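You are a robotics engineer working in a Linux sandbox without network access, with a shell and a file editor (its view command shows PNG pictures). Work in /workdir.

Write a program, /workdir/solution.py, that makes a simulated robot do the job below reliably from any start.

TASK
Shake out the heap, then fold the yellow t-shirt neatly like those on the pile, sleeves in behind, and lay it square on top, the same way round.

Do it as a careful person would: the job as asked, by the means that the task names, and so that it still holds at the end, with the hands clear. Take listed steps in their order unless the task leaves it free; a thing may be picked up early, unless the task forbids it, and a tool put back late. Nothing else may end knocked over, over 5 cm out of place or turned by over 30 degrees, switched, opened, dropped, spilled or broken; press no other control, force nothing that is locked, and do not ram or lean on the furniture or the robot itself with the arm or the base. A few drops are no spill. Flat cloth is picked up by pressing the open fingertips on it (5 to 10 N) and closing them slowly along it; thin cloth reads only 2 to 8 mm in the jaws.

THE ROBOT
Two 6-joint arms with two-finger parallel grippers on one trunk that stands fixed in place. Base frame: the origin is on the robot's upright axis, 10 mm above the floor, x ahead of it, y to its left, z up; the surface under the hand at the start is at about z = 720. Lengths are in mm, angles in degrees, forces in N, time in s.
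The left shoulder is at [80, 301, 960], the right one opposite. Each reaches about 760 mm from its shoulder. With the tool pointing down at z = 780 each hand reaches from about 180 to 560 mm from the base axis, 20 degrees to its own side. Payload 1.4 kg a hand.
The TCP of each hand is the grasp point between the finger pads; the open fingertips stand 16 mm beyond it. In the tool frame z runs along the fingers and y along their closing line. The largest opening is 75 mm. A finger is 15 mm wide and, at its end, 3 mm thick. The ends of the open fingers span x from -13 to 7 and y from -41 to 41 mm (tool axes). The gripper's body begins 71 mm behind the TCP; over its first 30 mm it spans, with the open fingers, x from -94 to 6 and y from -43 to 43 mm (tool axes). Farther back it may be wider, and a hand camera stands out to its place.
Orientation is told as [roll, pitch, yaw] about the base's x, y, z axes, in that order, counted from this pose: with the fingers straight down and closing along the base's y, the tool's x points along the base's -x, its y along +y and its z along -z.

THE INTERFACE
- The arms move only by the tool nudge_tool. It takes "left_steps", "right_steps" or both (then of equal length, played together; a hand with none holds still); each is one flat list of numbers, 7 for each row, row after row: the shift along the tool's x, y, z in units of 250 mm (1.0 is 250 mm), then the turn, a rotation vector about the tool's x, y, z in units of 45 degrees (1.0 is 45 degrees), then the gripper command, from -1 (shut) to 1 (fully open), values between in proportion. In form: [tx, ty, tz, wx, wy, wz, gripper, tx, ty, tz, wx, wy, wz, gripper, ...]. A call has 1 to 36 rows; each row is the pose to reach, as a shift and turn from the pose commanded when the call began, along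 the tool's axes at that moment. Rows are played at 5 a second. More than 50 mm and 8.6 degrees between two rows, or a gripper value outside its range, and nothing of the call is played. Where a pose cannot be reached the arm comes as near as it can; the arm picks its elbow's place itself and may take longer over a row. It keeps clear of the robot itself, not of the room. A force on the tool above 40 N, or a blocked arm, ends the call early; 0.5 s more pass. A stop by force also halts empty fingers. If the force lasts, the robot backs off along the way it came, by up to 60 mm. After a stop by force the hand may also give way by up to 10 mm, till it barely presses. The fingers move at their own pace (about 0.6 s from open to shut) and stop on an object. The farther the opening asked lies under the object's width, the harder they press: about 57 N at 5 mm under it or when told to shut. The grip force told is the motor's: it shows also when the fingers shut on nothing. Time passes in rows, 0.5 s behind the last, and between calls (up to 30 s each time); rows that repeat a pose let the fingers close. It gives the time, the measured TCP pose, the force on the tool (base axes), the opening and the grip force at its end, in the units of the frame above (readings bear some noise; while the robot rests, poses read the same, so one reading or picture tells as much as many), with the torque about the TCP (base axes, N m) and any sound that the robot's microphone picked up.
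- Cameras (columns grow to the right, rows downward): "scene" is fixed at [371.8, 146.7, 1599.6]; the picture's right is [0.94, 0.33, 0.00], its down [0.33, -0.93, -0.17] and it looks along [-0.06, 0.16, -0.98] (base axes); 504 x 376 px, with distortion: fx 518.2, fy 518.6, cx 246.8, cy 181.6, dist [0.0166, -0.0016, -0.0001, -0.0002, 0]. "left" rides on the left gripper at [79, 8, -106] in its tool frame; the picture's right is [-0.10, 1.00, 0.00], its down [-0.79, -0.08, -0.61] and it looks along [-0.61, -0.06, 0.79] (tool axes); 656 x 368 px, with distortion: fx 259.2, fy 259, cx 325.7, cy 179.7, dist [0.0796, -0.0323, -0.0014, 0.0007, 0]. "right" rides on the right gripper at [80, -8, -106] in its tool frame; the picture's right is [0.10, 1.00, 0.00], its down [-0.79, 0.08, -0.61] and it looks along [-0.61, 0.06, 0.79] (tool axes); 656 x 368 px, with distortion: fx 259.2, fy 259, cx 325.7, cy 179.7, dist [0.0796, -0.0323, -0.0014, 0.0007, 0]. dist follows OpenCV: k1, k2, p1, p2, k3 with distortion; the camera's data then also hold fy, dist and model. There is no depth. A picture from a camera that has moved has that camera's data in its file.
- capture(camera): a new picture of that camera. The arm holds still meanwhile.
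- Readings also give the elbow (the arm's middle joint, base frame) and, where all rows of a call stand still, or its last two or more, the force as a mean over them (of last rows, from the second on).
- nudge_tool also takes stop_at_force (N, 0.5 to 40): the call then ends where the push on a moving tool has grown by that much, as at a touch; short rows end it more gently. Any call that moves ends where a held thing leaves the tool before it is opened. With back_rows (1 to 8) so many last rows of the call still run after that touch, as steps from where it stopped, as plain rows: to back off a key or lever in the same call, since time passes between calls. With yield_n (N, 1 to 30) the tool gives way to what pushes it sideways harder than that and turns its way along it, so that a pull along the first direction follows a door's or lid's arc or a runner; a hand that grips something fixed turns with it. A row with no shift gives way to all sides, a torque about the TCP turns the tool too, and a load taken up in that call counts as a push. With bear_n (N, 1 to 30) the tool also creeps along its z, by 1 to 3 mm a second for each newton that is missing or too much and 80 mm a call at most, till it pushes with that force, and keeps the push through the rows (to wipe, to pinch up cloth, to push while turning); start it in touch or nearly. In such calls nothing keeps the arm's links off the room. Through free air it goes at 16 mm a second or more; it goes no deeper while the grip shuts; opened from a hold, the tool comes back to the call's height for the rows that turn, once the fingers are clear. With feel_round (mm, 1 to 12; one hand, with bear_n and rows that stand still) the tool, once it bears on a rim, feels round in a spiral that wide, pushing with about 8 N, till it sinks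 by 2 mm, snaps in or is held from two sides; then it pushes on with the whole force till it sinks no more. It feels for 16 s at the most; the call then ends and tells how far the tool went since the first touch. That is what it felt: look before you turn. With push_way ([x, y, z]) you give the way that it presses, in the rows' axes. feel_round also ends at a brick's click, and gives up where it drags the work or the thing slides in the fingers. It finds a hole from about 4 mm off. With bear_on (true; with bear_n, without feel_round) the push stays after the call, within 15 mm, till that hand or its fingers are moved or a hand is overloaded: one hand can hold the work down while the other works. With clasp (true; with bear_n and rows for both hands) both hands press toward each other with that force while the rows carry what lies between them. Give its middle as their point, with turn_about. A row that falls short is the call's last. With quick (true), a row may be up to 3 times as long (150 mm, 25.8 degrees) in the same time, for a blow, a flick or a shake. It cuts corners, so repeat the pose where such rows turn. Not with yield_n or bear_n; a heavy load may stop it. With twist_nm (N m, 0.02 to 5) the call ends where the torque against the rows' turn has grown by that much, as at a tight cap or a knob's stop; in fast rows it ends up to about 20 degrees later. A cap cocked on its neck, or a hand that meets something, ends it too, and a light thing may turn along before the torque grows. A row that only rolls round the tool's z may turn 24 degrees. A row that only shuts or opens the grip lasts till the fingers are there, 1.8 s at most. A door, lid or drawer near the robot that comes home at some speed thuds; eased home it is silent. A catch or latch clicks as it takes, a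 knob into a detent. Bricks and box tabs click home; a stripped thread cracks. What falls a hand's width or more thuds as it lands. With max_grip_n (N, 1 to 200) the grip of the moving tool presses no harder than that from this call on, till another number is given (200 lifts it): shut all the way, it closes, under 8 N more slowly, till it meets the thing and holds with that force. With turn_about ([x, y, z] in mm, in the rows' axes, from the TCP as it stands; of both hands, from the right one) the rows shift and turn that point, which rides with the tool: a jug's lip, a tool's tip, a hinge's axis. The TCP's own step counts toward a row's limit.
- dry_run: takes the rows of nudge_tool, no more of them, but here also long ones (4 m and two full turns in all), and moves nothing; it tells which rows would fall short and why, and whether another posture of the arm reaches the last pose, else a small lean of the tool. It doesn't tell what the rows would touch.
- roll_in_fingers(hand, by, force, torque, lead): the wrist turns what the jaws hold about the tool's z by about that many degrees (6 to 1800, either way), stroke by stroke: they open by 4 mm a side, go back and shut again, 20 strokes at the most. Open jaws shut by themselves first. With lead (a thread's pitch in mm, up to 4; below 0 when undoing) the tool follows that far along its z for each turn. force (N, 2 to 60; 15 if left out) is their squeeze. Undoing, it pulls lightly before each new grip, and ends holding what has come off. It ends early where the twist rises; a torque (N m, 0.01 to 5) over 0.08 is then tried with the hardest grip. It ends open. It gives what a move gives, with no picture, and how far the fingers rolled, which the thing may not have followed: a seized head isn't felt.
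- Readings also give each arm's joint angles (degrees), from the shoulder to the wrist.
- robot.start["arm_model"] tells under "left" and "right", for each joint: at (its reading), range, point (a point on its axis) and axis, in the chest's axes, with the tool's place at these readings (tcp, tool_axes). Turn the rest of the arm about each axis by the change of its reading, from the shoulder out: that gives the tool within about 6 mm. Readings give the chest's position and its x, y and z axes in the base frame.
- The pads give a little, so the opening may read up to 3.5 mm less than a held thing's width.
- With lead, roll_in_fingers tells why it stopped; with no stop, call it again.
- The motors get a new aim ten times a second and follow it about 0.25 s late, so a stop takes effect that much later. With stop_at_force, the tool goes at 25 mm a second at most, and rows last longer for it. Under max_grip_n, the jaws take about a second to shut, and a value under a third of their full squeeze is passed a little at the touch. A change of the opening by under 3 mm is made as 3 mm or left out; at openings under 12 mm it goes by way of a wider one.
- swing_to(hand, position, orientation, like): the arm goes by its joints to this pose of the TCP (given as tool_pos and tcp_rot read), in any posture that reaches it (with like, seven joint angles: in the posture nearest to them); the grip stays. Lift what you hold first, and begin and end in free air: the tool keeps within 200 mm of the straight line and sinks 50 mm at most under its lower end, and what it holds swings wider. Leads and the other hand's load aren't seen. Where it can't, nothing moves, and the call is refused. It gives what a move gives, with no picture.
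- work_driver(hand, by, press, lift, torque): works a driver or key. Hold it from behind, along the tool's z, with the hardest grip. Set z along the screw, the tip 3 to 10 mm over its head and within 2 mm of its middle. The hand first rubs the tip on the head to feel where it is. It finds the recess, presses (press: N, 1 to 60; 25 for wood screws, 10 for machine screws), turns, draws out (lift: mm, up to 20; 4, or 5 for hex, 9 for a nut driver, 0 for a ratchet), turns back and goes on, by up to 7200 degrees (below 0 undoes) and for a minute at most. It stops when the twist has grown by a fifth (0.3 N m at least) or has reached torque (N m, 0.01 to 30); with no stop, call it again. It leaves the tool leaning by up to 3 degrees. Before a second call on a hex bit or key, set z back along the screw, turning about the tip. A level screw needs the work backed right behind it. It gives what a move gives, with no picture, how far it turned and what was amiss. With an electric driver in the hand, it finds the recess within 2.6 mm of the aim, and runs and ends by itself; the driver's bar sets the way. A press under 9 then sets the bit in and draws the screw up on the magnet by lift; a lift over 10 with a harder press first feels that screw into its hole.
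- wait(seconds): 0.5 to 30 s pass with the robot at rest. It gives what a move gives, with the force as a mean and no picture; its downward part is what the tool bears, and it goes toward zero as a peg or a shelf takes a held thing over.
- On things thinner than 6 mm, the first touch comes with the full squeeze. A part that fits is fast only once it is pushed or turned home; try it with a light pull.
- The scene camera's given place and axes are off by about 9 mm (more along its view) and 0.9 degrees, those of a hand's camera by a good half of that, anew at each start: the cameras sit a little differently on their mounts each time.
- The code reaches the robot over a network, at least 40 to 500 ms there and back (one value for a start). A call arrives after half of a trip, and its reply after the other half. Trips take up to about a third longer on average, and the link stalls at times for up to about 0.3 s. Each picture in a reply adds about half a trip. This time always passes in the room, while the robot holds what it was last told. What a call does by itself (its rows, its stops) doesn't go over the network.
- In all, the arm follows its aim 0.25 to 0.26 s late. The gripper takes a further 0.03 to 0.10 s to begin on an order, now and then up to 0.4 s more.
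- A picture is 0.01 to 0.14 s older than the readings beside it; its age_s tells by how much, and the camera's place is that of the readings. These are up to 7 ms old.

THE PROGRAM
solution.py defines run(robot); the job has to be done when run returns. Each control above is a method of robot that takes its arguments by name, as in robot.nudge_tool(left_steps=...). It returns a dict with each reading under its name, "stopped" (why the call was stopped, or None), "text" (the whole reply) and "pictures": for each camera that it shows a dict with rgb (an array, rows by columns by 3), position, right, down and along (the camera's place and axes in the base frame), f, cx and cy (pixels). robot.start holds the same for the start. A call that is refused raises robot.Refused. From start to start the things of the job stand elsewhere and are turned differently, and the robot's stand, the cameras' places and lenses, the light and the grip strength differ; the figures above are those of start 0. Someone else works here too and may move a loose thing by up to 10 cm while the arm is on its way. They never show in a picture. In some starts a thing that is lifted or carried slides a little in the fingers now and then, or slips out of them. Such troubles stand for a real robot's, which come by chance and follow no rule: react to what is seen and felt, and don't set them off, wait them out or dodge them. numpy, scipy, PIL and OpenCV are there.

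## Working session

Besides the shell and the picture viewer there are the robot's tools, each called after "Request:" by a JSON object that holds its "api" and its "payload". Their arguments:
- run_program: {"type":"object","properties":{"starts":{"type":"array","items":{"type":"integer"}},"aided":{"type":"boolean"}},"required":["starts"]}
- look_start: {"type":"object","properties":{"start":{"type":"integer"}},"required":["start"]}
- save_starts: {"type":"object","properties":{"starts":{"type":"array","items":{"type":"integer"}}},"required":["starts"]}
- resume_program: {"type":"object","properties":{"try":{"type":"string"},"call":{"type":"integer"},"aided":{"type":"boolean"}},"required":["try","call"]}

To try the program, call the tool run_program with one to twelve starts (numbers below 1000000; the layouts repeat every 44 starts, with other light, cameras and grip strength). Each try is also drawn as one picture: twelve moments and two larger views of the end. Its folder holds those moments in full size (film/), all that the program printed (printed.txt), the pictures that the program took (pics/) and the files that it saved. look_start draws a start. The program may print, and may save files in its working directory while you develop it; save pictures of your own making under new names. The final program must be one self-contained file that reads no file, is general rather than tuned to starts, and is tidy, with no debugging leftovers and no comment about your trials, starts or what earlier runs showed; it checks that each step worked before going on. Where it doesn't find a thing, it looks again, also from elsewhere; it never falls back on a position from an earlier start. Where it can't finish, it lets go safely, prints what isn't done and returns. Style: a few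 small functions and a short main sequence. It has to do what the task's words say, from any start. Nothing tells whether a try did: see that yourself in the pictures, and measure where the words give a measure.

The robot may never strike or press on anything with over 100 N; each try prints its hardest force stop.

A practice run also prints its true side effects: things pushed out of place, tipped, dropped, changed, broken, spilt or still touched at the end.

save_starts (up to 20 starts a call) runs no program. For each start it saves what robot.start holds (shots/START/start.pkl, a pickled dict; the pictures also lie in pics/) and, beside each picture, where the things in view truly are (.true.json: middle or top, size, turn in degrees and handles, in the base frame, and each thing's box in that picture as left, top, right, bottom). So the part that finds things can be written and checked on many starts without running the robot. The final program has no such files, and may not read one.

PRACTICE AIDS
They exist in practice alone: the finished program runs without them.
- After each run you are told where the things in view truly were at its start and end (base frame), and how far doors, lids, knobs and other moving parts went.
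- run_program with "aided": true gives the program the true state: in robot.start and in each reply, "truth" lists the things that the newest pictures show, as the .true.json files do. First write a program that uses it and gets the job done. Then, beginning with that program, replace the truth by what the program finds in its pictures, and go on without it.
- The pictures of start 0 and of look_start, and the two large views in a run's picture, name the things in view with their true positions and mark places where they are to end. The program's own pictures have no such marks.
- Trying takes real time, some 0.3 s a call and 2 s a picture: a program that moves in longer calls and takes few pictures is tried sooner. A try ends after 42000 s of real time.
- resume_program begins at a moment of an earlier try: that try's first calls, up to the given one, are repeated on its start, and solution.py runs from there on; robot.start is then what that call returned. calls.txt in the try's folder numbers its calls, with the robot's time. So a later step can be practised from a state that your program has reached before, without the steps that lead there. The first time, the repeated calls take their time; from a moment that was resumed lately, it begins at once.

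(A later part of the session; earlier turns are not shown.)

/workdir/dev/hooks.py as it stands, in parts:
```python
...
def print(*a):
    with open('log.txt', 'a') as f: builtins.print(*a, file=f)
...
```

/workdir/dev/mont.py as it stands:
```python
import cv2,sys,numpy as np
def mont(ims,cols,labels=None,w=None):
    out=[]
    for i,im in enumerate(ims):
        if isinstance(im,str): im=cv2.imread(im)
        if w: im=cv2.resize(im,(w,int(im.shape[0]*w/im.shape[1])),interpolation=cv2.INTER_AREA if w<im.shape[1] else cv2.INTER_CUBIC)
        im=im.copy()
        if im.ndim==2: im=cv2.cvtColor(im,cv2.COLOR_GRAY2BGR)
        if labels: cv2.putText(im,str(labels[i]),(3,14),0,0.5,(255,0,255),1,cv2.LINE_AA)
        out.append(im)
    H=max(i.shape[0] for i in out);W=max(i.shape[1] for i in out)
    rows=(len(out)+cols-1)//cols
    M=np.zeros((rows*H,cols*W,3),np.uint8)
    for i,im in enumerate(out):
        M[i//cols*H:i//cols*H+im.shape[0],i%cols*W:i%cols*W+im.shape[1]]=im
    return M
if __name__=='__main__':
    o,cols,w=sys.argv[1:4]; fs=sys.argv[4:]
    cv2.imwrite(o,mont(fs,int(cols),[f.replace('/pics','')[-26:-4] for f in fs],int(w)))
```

View /workdir/view/b.png

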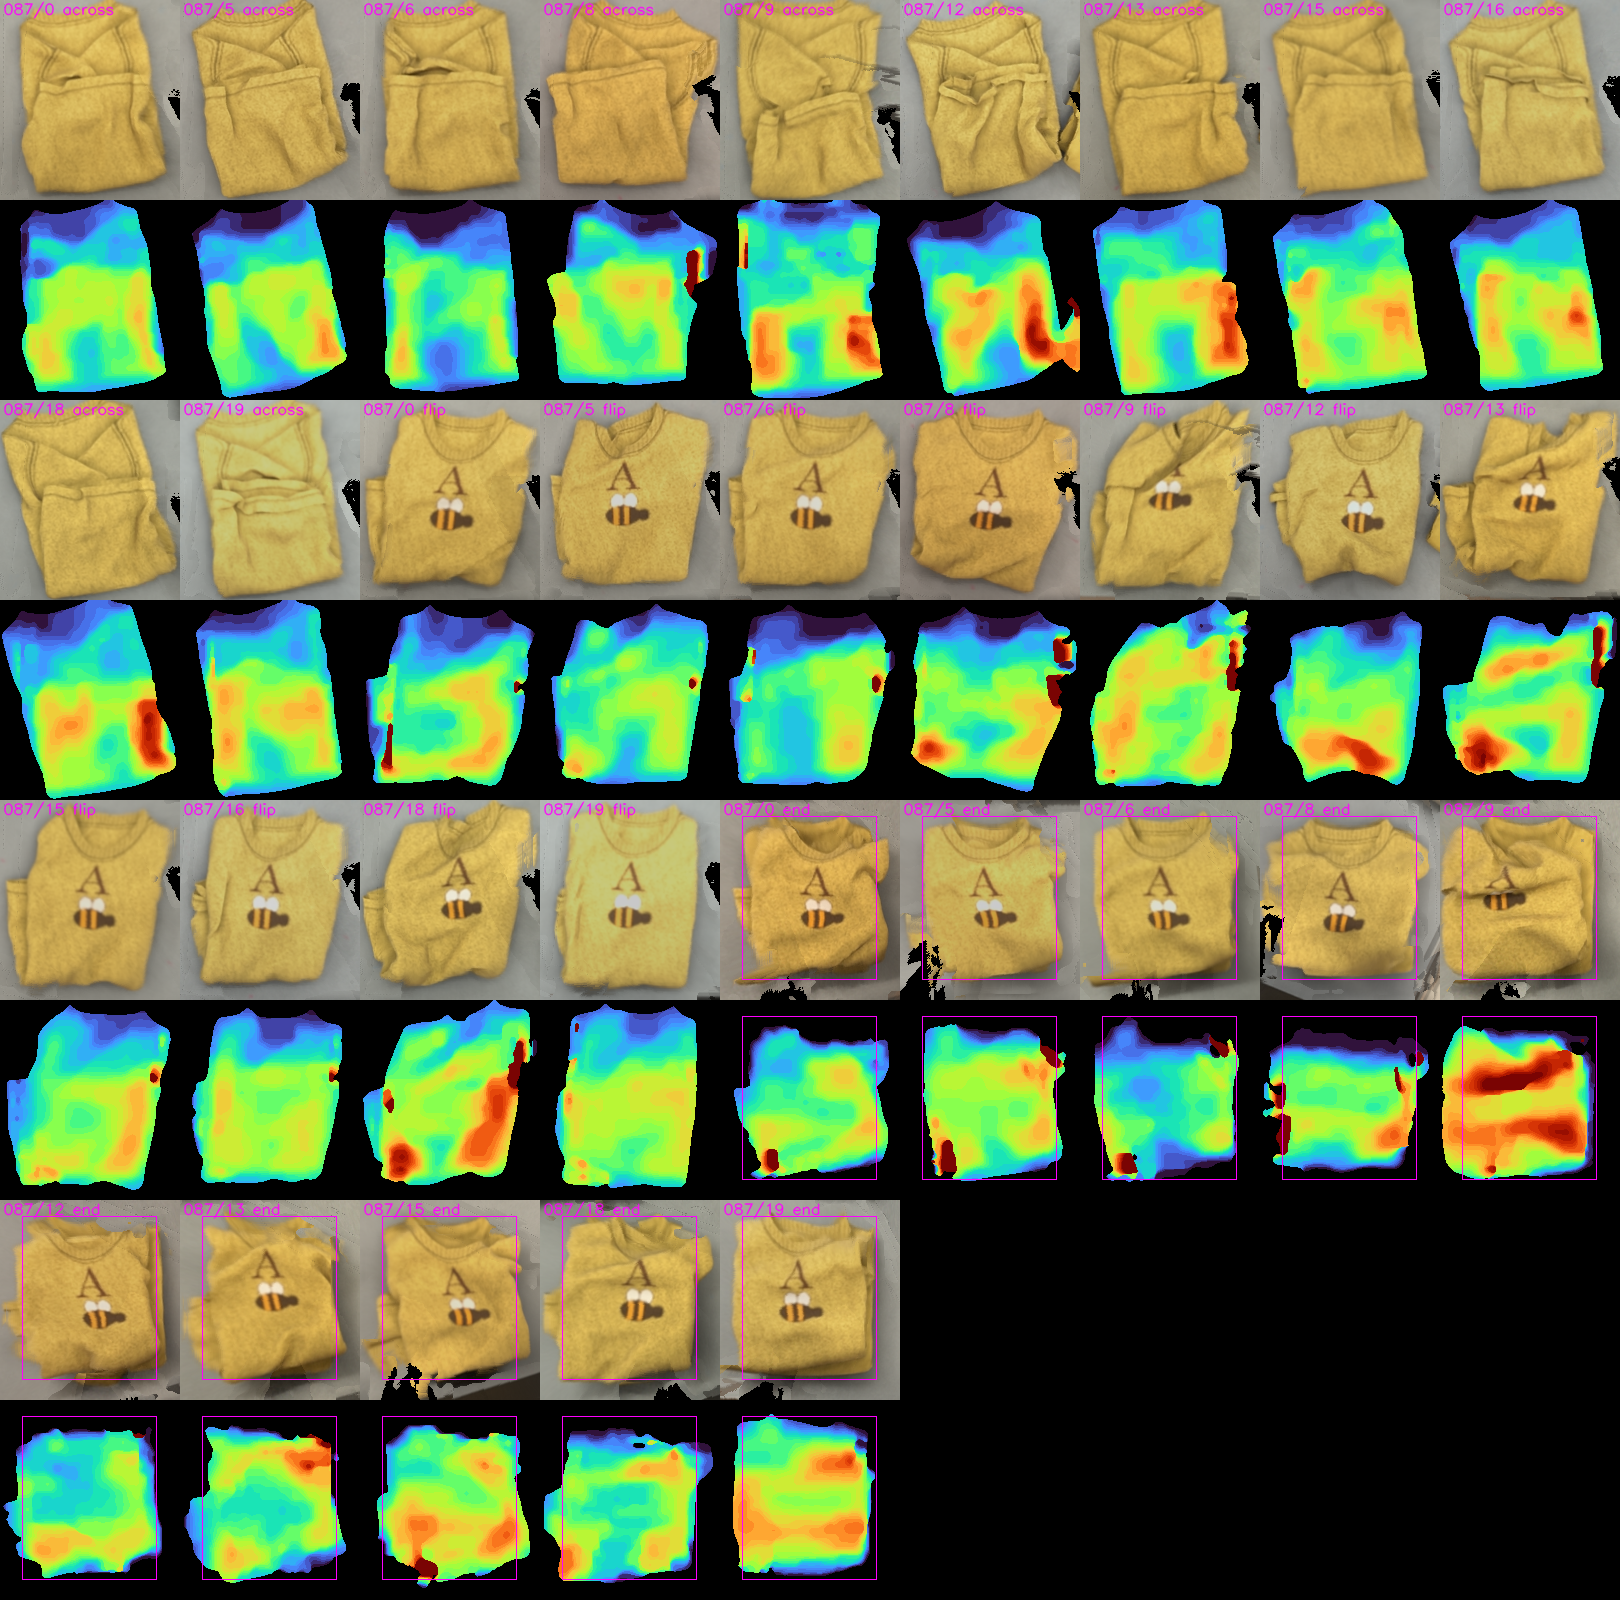

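```bash
cd /workdir
cat dev/seq.py dev/grid.py; ls runs/087_start8/*.top
```

```text
# seq.py run tags starts ncols k [box]: one row per start
import sys,glob,pickle,cv2,numpy as np; sys.path.insert(0,'/workdir/dev')
from show import draw; from mont import mont
run,tags,starts,n,k=sys.argv[1:6]; n=int(n); box=[float(v) for v in sys.argv[6:10]] or (180,720,100,740)
ims=[];lab=[]
for s in starts.split(','):
    fs=sorted(sum([glob.glob(f'/workdir/runs/{run}_start{s}/*_{t}.top') for t in tags.split(',')],[])); fs=fs[:n] if n>0 else fs[n:]
    for f in fs:
        t=pickle.load(open(f,'rb')); b=box
        if len(box)<4:
            i,j=np.nonzero(t['patch']); c=t['low']+t['cell']*np.array([i.min()+i.max(),j.min()+j.max()])/2; b=[c[0]-box[0],c[0]+box[0],c[1]-box[-1],c[1]+box[-1]]
        ims.append(draw(t,b,float(k))); lab.append(f'{s} '+f.split('/')[-1][:3])
    for _ in range(abs(n)-len(fs)): ims.append(np.zeros((8,8,3),np.uint8)); lab.append('')
W=max(i.shape[1] for i in ims)
cv2.imwrite('/workdir/view/a.png',mont(ims,abs(n)*max(1,1400//(W*abs(n))),lab))
# grid.py run(s) tag[:idx],tag[:idx].. k halfx halfy  -> one row per tag, one column per start
import sys,glob,pickle,cv2,numpy as np; sys.path.insert(0,'/workdir/dev')
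from show import draw
from mont import mont
runs,tags,k,hx,hy=sys.argv[1:6]; k,hx,hy=float(k),float(hx),float(hy)
ds=sorted(sum([glob.glob(f'/workdir/runs/{r}'+('' if 'start' in r else '*')) for r in runs.split(',')],[]),key=lambda d:(d.split('/')[-1][:3],int(d.split('start')[-1])))
ds=[d for d in ds if glob.glob(f"{d}/*_{tags.split(',')[0].split(':')[0]}.top")]
ims=[];lab=[]
for tag in tags.split(','):
    tag,i=(tag+':-1').split(':')[:2]
    for d in ds:
        fs=sorted(glob.glob(f'{d}/*_{tag}.top'))
        try:
            t=pickle.load(open(fs[int(i)],'rb')); a,b=np.nonzero(t['patch']); c=t['low']+t['cell']*np.array([a.min()+a.max(),b.min()+b.max()])/2
            ims.append(draw(t,[c[0]-hx,c[0]+hx-.01,c[1]-hy,c[1]+hy-.01],k))
        except IndexError: ims.append(np.zeros((8,8,3),np.uint8))
        lab.append(d.split('/')[-1].replace('_start','/')+' '+tag)
cv2.imwrite('/workdir/view/a.png',mont(ims,int(sys.argv[6]) if len(sys.argv)>6 else len(ds),lab))
runs/087_start8/061_cal.top
runs/087_start8/068_cal.top
runs/087_start8/090_spread.top
runs/087_start8/106_spread.top
runs/087_start8/116_spread.top
runs/087_start8/132_spread.top
runs/087_start8/144_spread.top
runs/087_start8/158_sleeves.top
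runs/087_start8/170_sleeves.top
runs/087_start8/180_sleeves.top
runs/087_start8/190_sleeves.top
runs/087_start8/198_right.top
runs/087_start8/206_right.top
runs/087_start8/217_near.top
runs/087_start8/227_near.top
runs/087_start8/237_near.top
runs/087_start8/247_near.top
runs/087_start8/255_sides.top
runs/087_start8/263_sides.top
runs/087_start8/286_across.top
runs/087_start8/308_flip.top
runs/087_start8/323_lay.top
runs/087_start8/335_lay.top
runs/087_start8/346_end.top
```

```bash
cd /workdir && python3 dev/grid.py 087_start0,087_start1,087_start5,087_start8,087_start9,087_start13,087_start18,087_start19 spread,sleeves:0,sleeves:1,sleeves:-1,right,near,sides 0.72 270 270 8; python3 -c "
import cv2; print(cv2.imread('/workdir/view/a.png').shape)"; sed -n 1,30p dev/show.py
```

```text
(5250, 6000, 3)
# show.py run pats cols scale [x0 x1 y0 y1]
import sys,glob,os,pickle,cv2,numpy as np; sys.path.insert(0,'/workdir/dev')
from mont import mont
def draw(t,box,k,pts=(),polys=()):
    x0,x1,y0,y1=box; c=t['cell']
    X,Y=np.meshgrid(np.arange(x1,x0,-k),np.arange(y1,y0,-k),indexing='ij')
    im=cv2.remap(t['rgb'],((Y-t['low'][1])/c).astype('f'),((X-t['low'][0])/c).astype('f'),cv2.INTER_CUBIC)[:,:,::-1].copy()
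    px=lambda q:(int(round((y1-q[1])/k)),int(round((x1-q[0])/k)))
    for x in range(0,1000,100):
        for y in range(-500,1000,100): cv2.drawMarker(im,px((x,y)),(255,0,0),0,3)
        cv2.putText(im,str(x//100),(0,px((x,0))[1]+4),0,.35,(255,80,0))
    for y in range(-500,1000,100): cv2.putText(im,str(y//100),(px((0,y))[0]-4,im.shape[0]-3),0,.35,(255,80,0))
    if t.get('shirt'):
        for i,q in enumerate(t['shirt']['own_corners']+[t['shirt']['neck']]): cv2.circle(im,px(q),1,(0,0,255),-1); cv2.putText(im,str(i),px(q),0,.35,(0,0,255))
    for q in list(pts)+t.get('marks',[]): cv2.circle(im,px(q),3,(0,140,0),1)
    for P in list(polys)+t.get('polys',[]): cv2.polylines(im,[np.array([px(q) for q in P])],True,(200,0,200))
    return im
def files(run,pat):
    for d in sorted(sum([glob.glob(f'/workdir/runs/{r}'+('' if 'start' in r else '*')) for r in run.split(',')],[]),key=lambda d:(d.split('/')[-1][:3],int(d.split('start')[-1]))):
        for f in sorted(sum([glob.glob(f'{d}/*_{p}.top') for p in pat.split(',')],[])): yield f,d.split('start')[-1]+' '+os.path.basename(f)[:-4]
if __name__=='__main__':
    run,pat,cols,k=sys.argv[1:5]; box=[float(v) for v in sys.argv[5:9]] or [150,800,50,800]
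    if run=='.': run=sorted(os.listdir('/workdir/runs'))[-1][:3]
    ims=[];lab=[]
    for f,l in files(run,pat):
        t=pickle.load(open(f,'rb')); b=box
        if len(box)<4:
            i,j=np.nonzero(t['patch']); c=t['low']+t['cell']*np.array([i.min()+i.max(),j.min()+j.max()])/2; b=[c[0]-box[0],c[0]+box[0],c[1]-box[-1],c[1]+box[-1]]
        ims.append(draw(t,b,float(k))); lab.append(l)
    M=[mont(ims,int(cols),lab)] if ims else []
```

```bash
cd /workdir && python3 dev/grid.py 087_start0,087_start1,087_start5,087_start8,087_start9,087_start13,087_start18,087_start19 spread,sleeves:0,sleeves:1,sleeves:-1,right,near,sides 2.5 270 270 8
```

```text
(no output)
```

View /workdir/view/a.png

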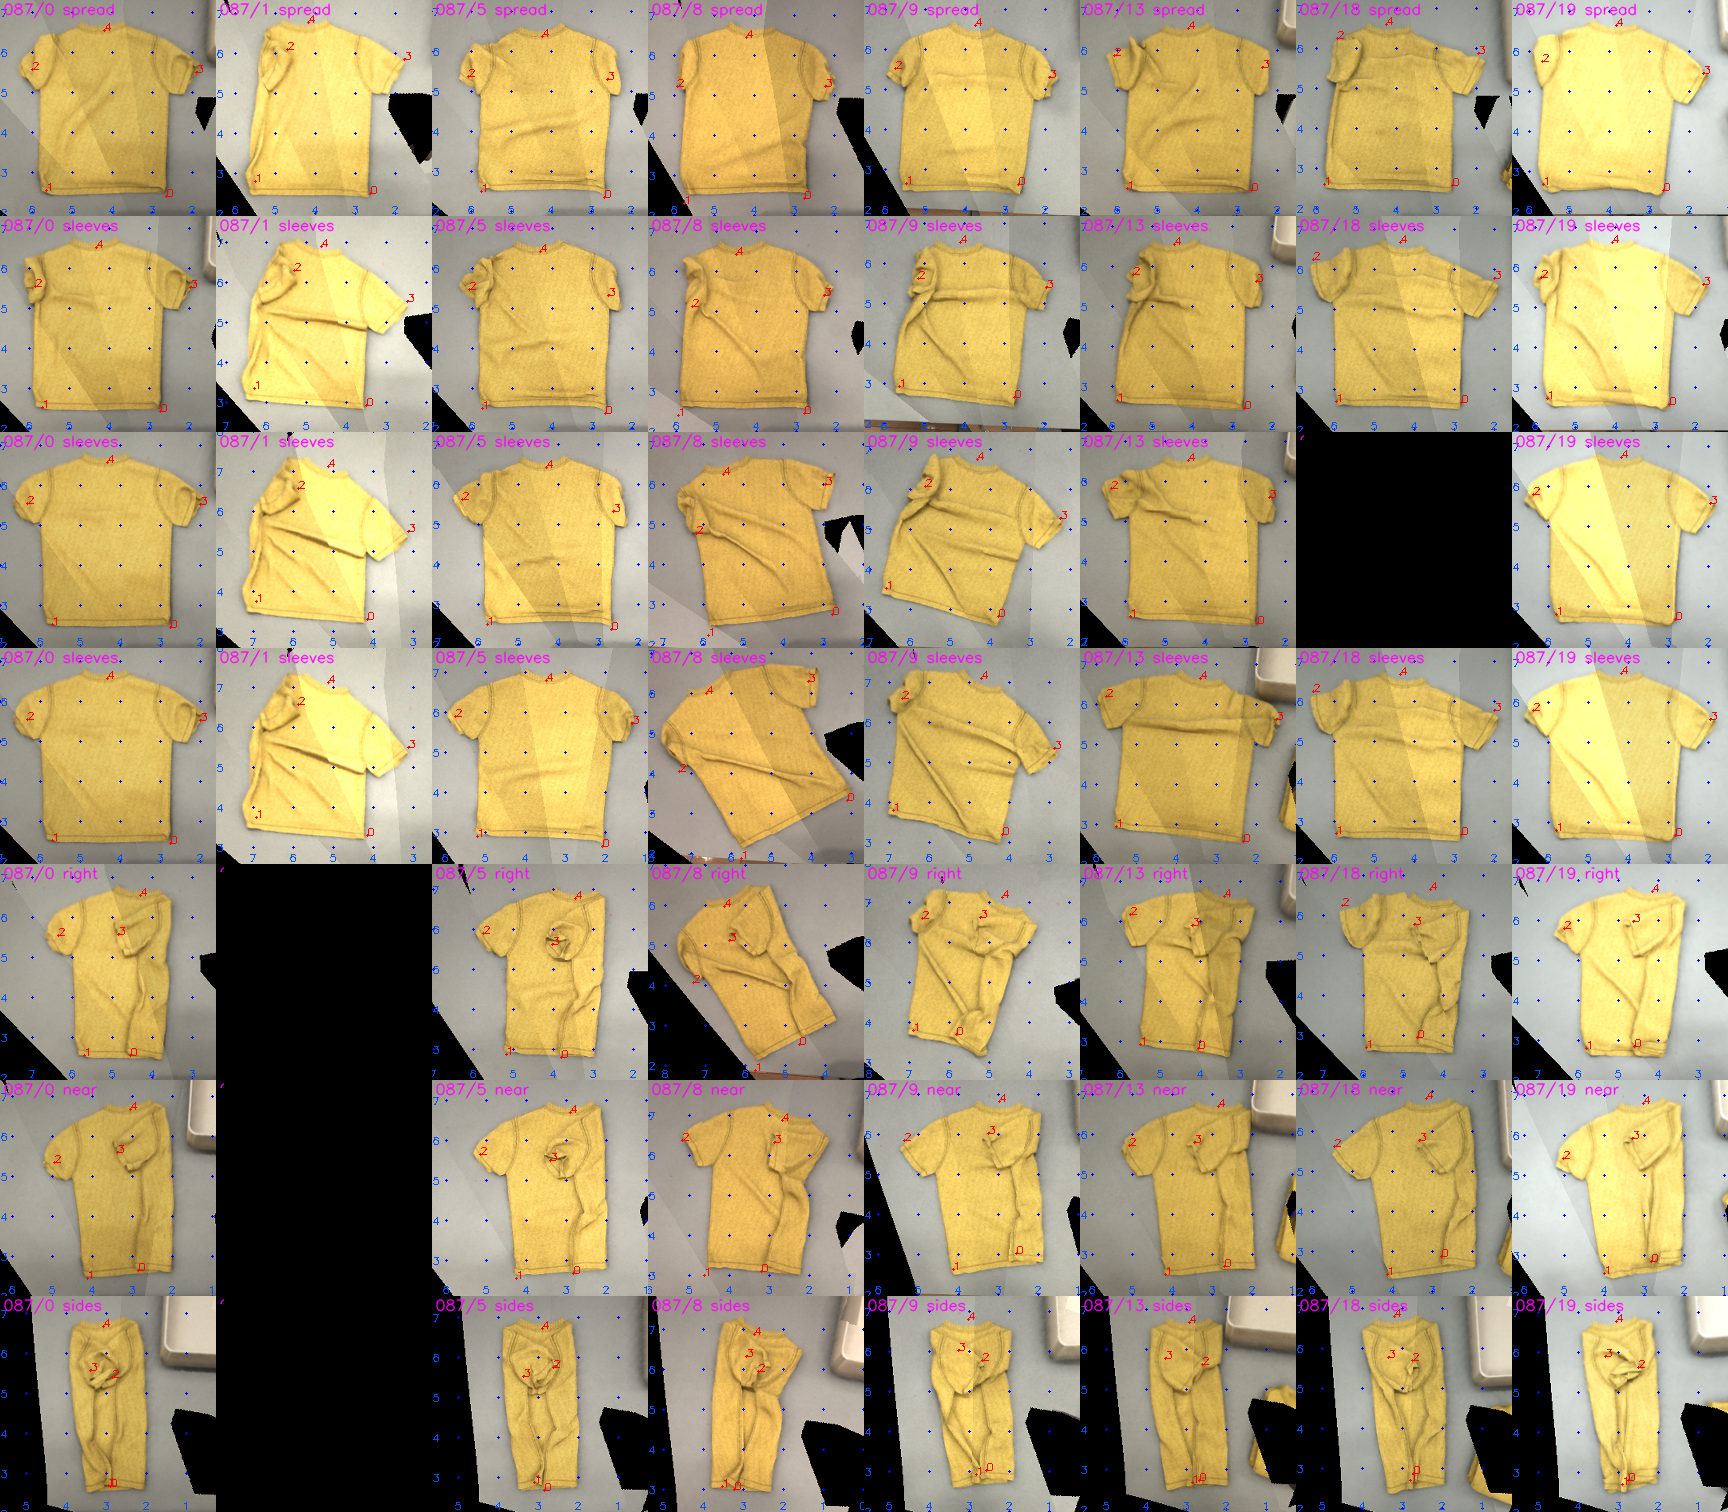

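```bash
cd /workdir && python3 dev/grid.py 081,082,083,084,085 flip 1.7 140 125 11; grep -n "388, 255\|480, 80" src08*/e_spread.py -A1 | cut -c1-220
```

```text
src081/e_spread.py:124:    carry(rig, abreast(span, [(388, 255, 480, 80), (515, 242, 485, 86), (517, 242, 490, 86), (512, 242, 361, 75), (480, 250, 233, 60),
src081/e_spread.py-125-                              (432, 262, 123, 45), (362, 272, 54, 35), (295, 280, 20, 30), (270, 282, 10, 28)], 58), quick=True, step=147)
--
src083/e_spread.py:124:    carry(rig, abreast(span, [(388, 255, 480, 80), (515, 242, 485, 86), (517, 242, 490, 86), (512, 242, 361, 75), (480, 250, 233, 60),
src083/e_spread.py-125-                              (432, 262, 123, 45), (362, 272, 54, 35), (295, 280, 20, 30), (270, 282, 10, 28)], 58), quick=True, step=147)
--
src084/e_spread.py:124:    carry(rig, abreast(span, [(388, 255, 480, 80), (515, 242, 485, 86), (517, 242, 490, 86), (512, 242, 361, 75), (480, 250, 233, 60),
src084/e_spread.py-125-                              (432, 262, 123, 45), (362, 272, 54, 35), (295, 280, 20, 30), (270, 282, 10, 28)], 58), quick=True, step=147)
--
src085/e_spread.py:124:    carry(rig, abreast(span, [(388, 255, 480, 80), (515, 242, 485, 86), (517, 242, 490, 86), (512, 242, 361, 75), (480, 250, 233, 60),
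src085/e_spread.py-125-                              (432, 262, 123, 45), (362, 272, 54, 35), (295, 280, 20, 30), (270, 282, 10, 28)], 58), quick=True, step=147)
--
src087/e_spread.py:125:    carry(rig, abreast(span, [(388, 255, 480, 80), (510, 242, 485, 86), (512, 242, 490, 86), (505, 242, 361, 75), (474, 250, 233, 62),
src087/e_spread.py-126-                              (432, 262, 123, 45), (362, 272, 54, 35), (295, 280, 20, 30), (270, 282, 10, 28)], 58), quick=True, step=147)
```

View /workdir/view/a.png

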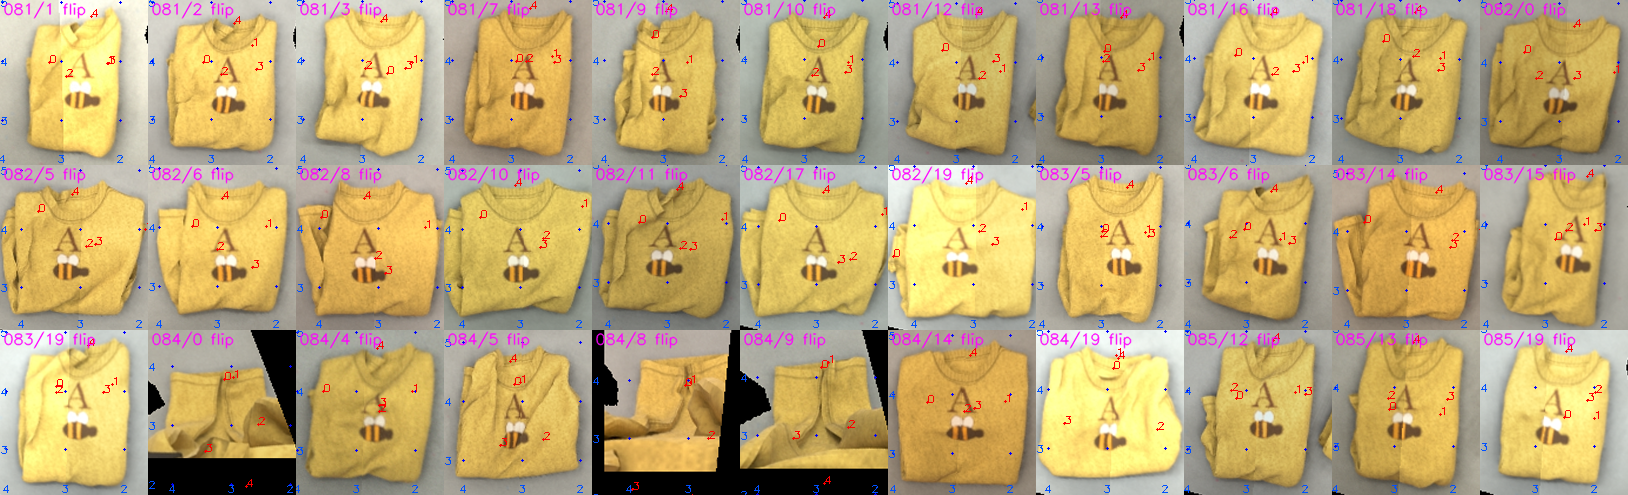

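```bash
cd /workdir && for d in runs/087*; do n=$(grep -n "CHECKPOINT sleeves" $d/log.txt | cut -d: -f1); echo "$d $(head -$n $d/log.txt | grep ' L .* R ' | tail -4 | head -3 | sed -e 's/\[[0-9]* t=[0-9]* w=[0-9]*\]//' -e 's/ l[0-9-]* e\[[^]]*\]//g' | tr -s ' ' | tr '\n' '|' | cut -c1-200)"; done; diff src085/e_spread.py src087/e_spread.py | head -40
```

```text
runs/087_start0  L [308 595 9] g3.9 R [308 320 15] g3.6 | L [261 547 497] g3.9 R [258 268 489] g3.6 | L [271 566 17] g3.9 R [269 284 20] g3.6 |
runs/087_start1  L [265 598 10] g3.2 R [283 329 15] g2.3 | L [260 537 494] g3.2 R [261 271 492] g2.3 | L [269 560 16] g3.2 R [269 288 22] g2.3 |
runs/087_start12  L [270 599 9] g3.0 R [287 326 15] g3.2 | L [262 542 496] g3.0 R [258 269 492] g3.2 | L [273 564 17] g3.0 R [271 289 24] g3.2 |
runs/087_start13  L [265 580 9] g3.2 R [295 306 15] g2.5 | L [260 547 498] g3.0 R [258 268 493] g2.5 | L [271 564 17] g3.0 R [269 287 23] g2.5 |
runs/087_start15  L [306 590 8] g3.8 R [305 318 15] g2.9 | L [263 541 498] g3.8 R [259 267 500] g2.9 | L [271 563 16] g3.6 R [268 292 23] g2.9 |
runs/087_start16  L [263 577 9] g4.0 R [290 320 16] g5.0 | L [260 526 496] g4.0 R [261 266 491] g5.0 | L [275 548 19] g4.0 R [272 283 18] g5.0 |
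runs/087_start18  L [269 588 8] g3.0 R [285 327 20] g3.0 | L [261 537 498] g3.0 R [261 266 487] g3.0 | L [271 557 14] g3.0 R [271 291 26] g3.0 |
runs/087_start19  L [268 593 9] g3.5 R [284 333 13] g4.0 | L [260 528 495] g3.2 R [257 266 500] g3.8 | L [273 550 18] g3.2 R [274 286 23] g3.8 |
runs/087_start5  L [302 597 7] g3.1 R [307 315 15] g3.1 | L [259 553 496] g3.1 R [258 267 490] g3.1 | L [277 570 12] g3.1 R [270 288 20] g3.1 |
runs/087_start6  L [300 622 7] g3.1 R [280 350 17] g3.1 | L [260 551 499] g3.1 R [259 267 494] g3.1 | L [273 567 16] g3.1 R [269 286 22] g2.9 |
runs/087_start8  L [273 561 9] g4.0 R [316 290 15] g2.3 | L [259 545 499] g4.0 R [260 267 491] g2.3 | L [271 565 19] g4.0 R [270 291 23] g2.3 |
runs/087_start9  L [268 549 9] g3.2 R [306 294 13] g3.2 | L [260 522 498] g3.2 R [257 268 492] g3.2 | L [272 547 22] g3.0 R [270 285 25] g3.2 |
16c16
<                          dict(press=force, rows=3), dict(at=inward(grip, farther), grip=0, press=1.3 * force, rows=5),
---
>                          dict(press=force, rows=3), dict(at=inward(grip, farther), grip=0, press=1.3 * force, rows=max(5, opening // 7)),
87c87
<     """Grips for the two corners that lie farthest apart: the one nearer to the right arm comes first."""
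---
>     """Grips for two corners that lie far apart, as the cuffs of a heap do: the one nearer to the right arm comes first."""
89,90c89,91
<     a, b = np.unravel_index(length(hull[:, None] - hull).argmax(), (len(hull),) * 2)
<     near, far = sorted(hull[[a, b]], key=lambda p: length(p - ARM_BASE[RIGHT]))
---
>     apart = length(hull[:, None] - hull)
>     first = apart.max(1).argmax() if shirt.area < 55000 else hull[:, 0].argmin()
>     near, far = sorted(hull[[first, apart[first].argmax()]], key=lambda p: length(p - ARM_BASE[RIGHT]))
92,93c93,94
<     return (grip_at(RIGHT, shirt.farthest(along + 180, 12), along, h=150),
<             grip_at(LEFT, shirt.farthest(along, 12), along + 180, h=150))
---
>     return (grip_at(RIGHT, shirt.farthest(along + 180, 12, length(shirt.points - near) < 80), along, h=150),
>             grip_at(LEFT, shirt.farthest(along, 12, length(shirt.points - far) < 80), along + 180, h=150))
124c125
<     carry(rig, abreast(span, [(388, 255, 480, 80), (515, 242, 485, 86), (517, 242, 490, 86), (512, 242, 361, 75), (480, 250, 233, 60),
---
>     carry(rig, abreast(span, [(388, 255, 480, 80), (510, 242, 485, 86), (512, 242, 490, 86), (505, 242, 361, 75), (474, 250, 233, 62),
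131c132
<     right, left = grip_at(RIGHT, shirt.farthest(-135, 20), 45), grip_at(LEFT, shirt.farthest(135, 20), -45)
---
>     right, left = grip_at(RIGHT, shirt.farthest(-145, 20), 45), grip_at(LEFT, shirt.farthest(145, 20), -45)
133,135c134,135
<     blunt = max(length(shirt.farthest(bearing(hem) + corner - 20) - shirt.farthest(bearing(hem) + corner + 20)) for corner in (45, 135))
<     opened = shirt.area > 80000 and 235 < length(hem) < 310 and abs(bearing(hem) - 90) < 25 and (blunt < 40 or shirt.area > 115000)
<     print('opened', opened, round(length(hem)), round(bearing(hem)), right["at"], round(blunt))  # DEV
---
>     opened = shirt.area > 80000 and 205 < length(hem) < 310 and abs(bearing(hem) - 90) < 25
>     print('opened', opened, round(length(hem)), round(bearing(hem)), right["at"])  # DEV
151,152c151,152
<     near, flat = WORK_MIDDLE, 0
<     for _ in range(11):
---
```

```bash
cd /workdir && python3 dev/grid.py 087 spread:-2,spread 2.1 270 270 6
```

```text
(no output)
```

View /workdir/view/a.png

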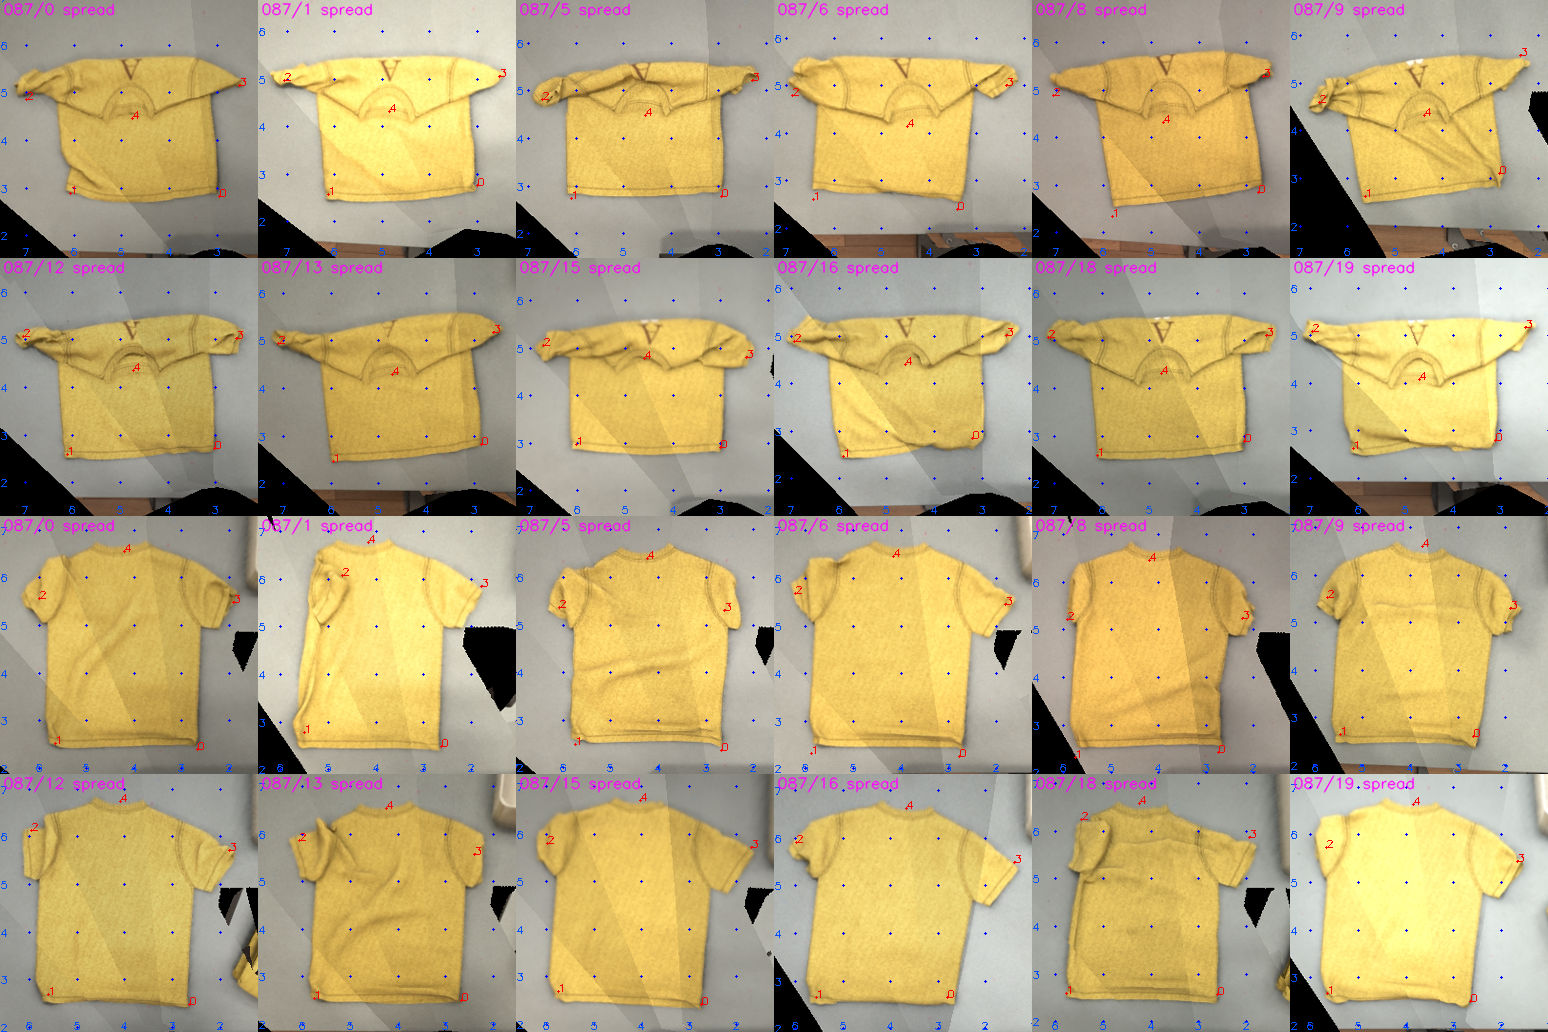

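```bash
cd /workdir && ls -d runs/06[23]*; ls runs/063*/*.top | head -40; sed -n '/^def lay_/,$p' srcY/e_spread.py
```

```text
runs/062_start16
runs/063_start16
runs/063_start16/131_x.top
runs/063_start16/144_x.top
def lay_out(rig):
    """Swing the hanging shirt's hem away and lay it down on the side that faces the robot."""
    carry(rig, abreast(CUFF_SPAN, [(470, 190, 395, 72)] * 6), step=20)
    carry(rig, abreast(CUFF_SPAN, [(525, 190, 395, 80), (580, 190, 395, 88), (580, 190, 395, 88), (578, 190, 325, 80),
                                   (550, 193, 235, 66), (510, 196, 165, 54), (470, 199, 115, 45), (435, 202, 80, 40),
                                   (410, 205, 58, 36), (395, 205, 45, 35)]), quick=True, step=140)
    let_go(rig, HANDS, (0, 0))


def open_collar(rig, shirt):
    """Turn back the shoulders, which have flopped over while the shirt hung by its cuffs."""
    body = shirt.body()
    crease = Box(body.at(-body.size[0] / 2, 0), body.direction)
    flap = crease.local(rig.robot.own[4, :2])[0] - 17
    print('body', body.middle, body.direction, body.size, flap)  # DEV
    pinch(rig, {LEFT: dict(at=crease.at(flap, 0), inward=body.direction + 180, yaw=body.direction + 90, lean=0)}, 22, 2)
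    hands(rig, [LEFT])  # DEV
    carry(rig, {LEFT: [dict(at=crease.at((flap + t / 18) * heading(t)[0], 0), h=12 + 0.9 * flap * heading(t)[1])
                       for t in range(30, 181, 30)]}, step=30)
    let_go(rig, [LEFT], (0, 0))


def set_down(rig):
    """Lower whatever the hands hold, let it go and move them aside."""
    for hand in HANDS:
        if rig.state[hand]["grip"] < 10 and rig.holds(hand):
            rig.move({hand: [dict(h=max(rig.state[hand]["h"], 120), press=0, roll=0)]})
    for hand, spot in ((LEFT, WORK_MIDDLE + [0, 90]), (RIGHT, HANDOVER + [0, 50])):
        if rig.state[hand]["grip"] < 10 and rig.holds(hand):
            rig.move({hand: [dict(grip_at(hand, spot, 0, 40)), dict(h=70)]})
            let_go(rig, [hand], (0, 0))
        rig.park(hand)


def spread(rig, pile):
    """Work on the shirt until it lies flat on its face."""
    near = WORK_MIDDLE
    for _ in range(7):
        rig.park(RIGHT)
        shirt = survey(rig, LEFT, near, 4, pile)
        near = shirt.points.mean(0)
        place, overlap = shirt.as_spread()
        print('spread', place.middle, round(place.direction), round(overlap, 3))  # DEV
        checkpoint(rig, 'spread')  # DEV
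        if overlap > 0.87 and not shirt.face_up and abs(place.direction) < 25:
            return shirt
        try:
            spread_step(rig, shirt, pile)
        except Failed as failure:
            print("starting afresh:", failure)
            set_down(rig)
    raise Failed("the shirt could not be spread out")
```

```bash
cd /workdir && ls runs/062*/*.top; python3 dev/show.py 062,063 'x,spread' 5 1.6 150 800 100 760; cat srcY/e_spread.py | sed -n '/^def shake_out/,/^def lay_out/p'
```

```text
runs/062_start16/102_x.top
runs/062_start16/114_x.top
runs/062_start16/131_x.top
runs/062_start16/144_x.top
def shake_out(rig, right, left):
    """Lift the shirt by its cuffs, stretch it and shake it."""
    pinch(rig, {LEFT: left, RIGHT: right}, 28, 4, 150)
    carry(rig, {hand: [dict(h=150, lean=42)] + way for hand, way in abreast(CUFF_SPAN - 100, [(420, 180, 430, 60)]).items()})
    carry(rig, abreast(CUFF_SPAN, [(420, 180, 430, 60)]), step=25)
    carry(rig, abreast(CUFF_SPAN, [(480, 180, 480, 72), (380, 180, 400, 52)] * 3), quick=True, step=140)


def faces_robot(rig):
    """Lower the hanging shirt onto the table, away from the robot, to see whether that side has the print."""
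    carry(rig, abreast(CUFF_SPAN, [(250, 230, 400, 50), (245, 240, 310, 40), (390, 255, 160, 45), (500, 265, 60, 50)]), step=38)
    carry(rig, {LEFT: [dict(at=(450, 670), h=60, yaw=0, lean=10), {}]})
    view = TopView([rig.picture(LEFT)], rig.table + 15)
    for patch in view.garments(): keep(rig, Garment(view, patch))  # DEV
    return any(Garment(view, patch).face_up for patch in view.garments())


def change_hands(rig, pile):
    """Put the cuffs down so that each hand can take the other's; gives the new grips."""
    far = rig.state[RIGHT]["at"]
    let_go(rig, [RIGHT], (0, 0))
    rig.park(RIGHT)
    hand_over(rig)
    shirt = survey(rig, LEFT, (HANDOVER + far) / 2, 4, pile)
    return (grip_at(RIGHT, shirt.farthest(-120, 12, length(shirt.points - HANDOVER) < 65), 60, 28),
            grip_at(LEFT, shirt.farthest(-60, 12, length(shirt.points - far) < 90), 120))


def lay_out(rig):
```

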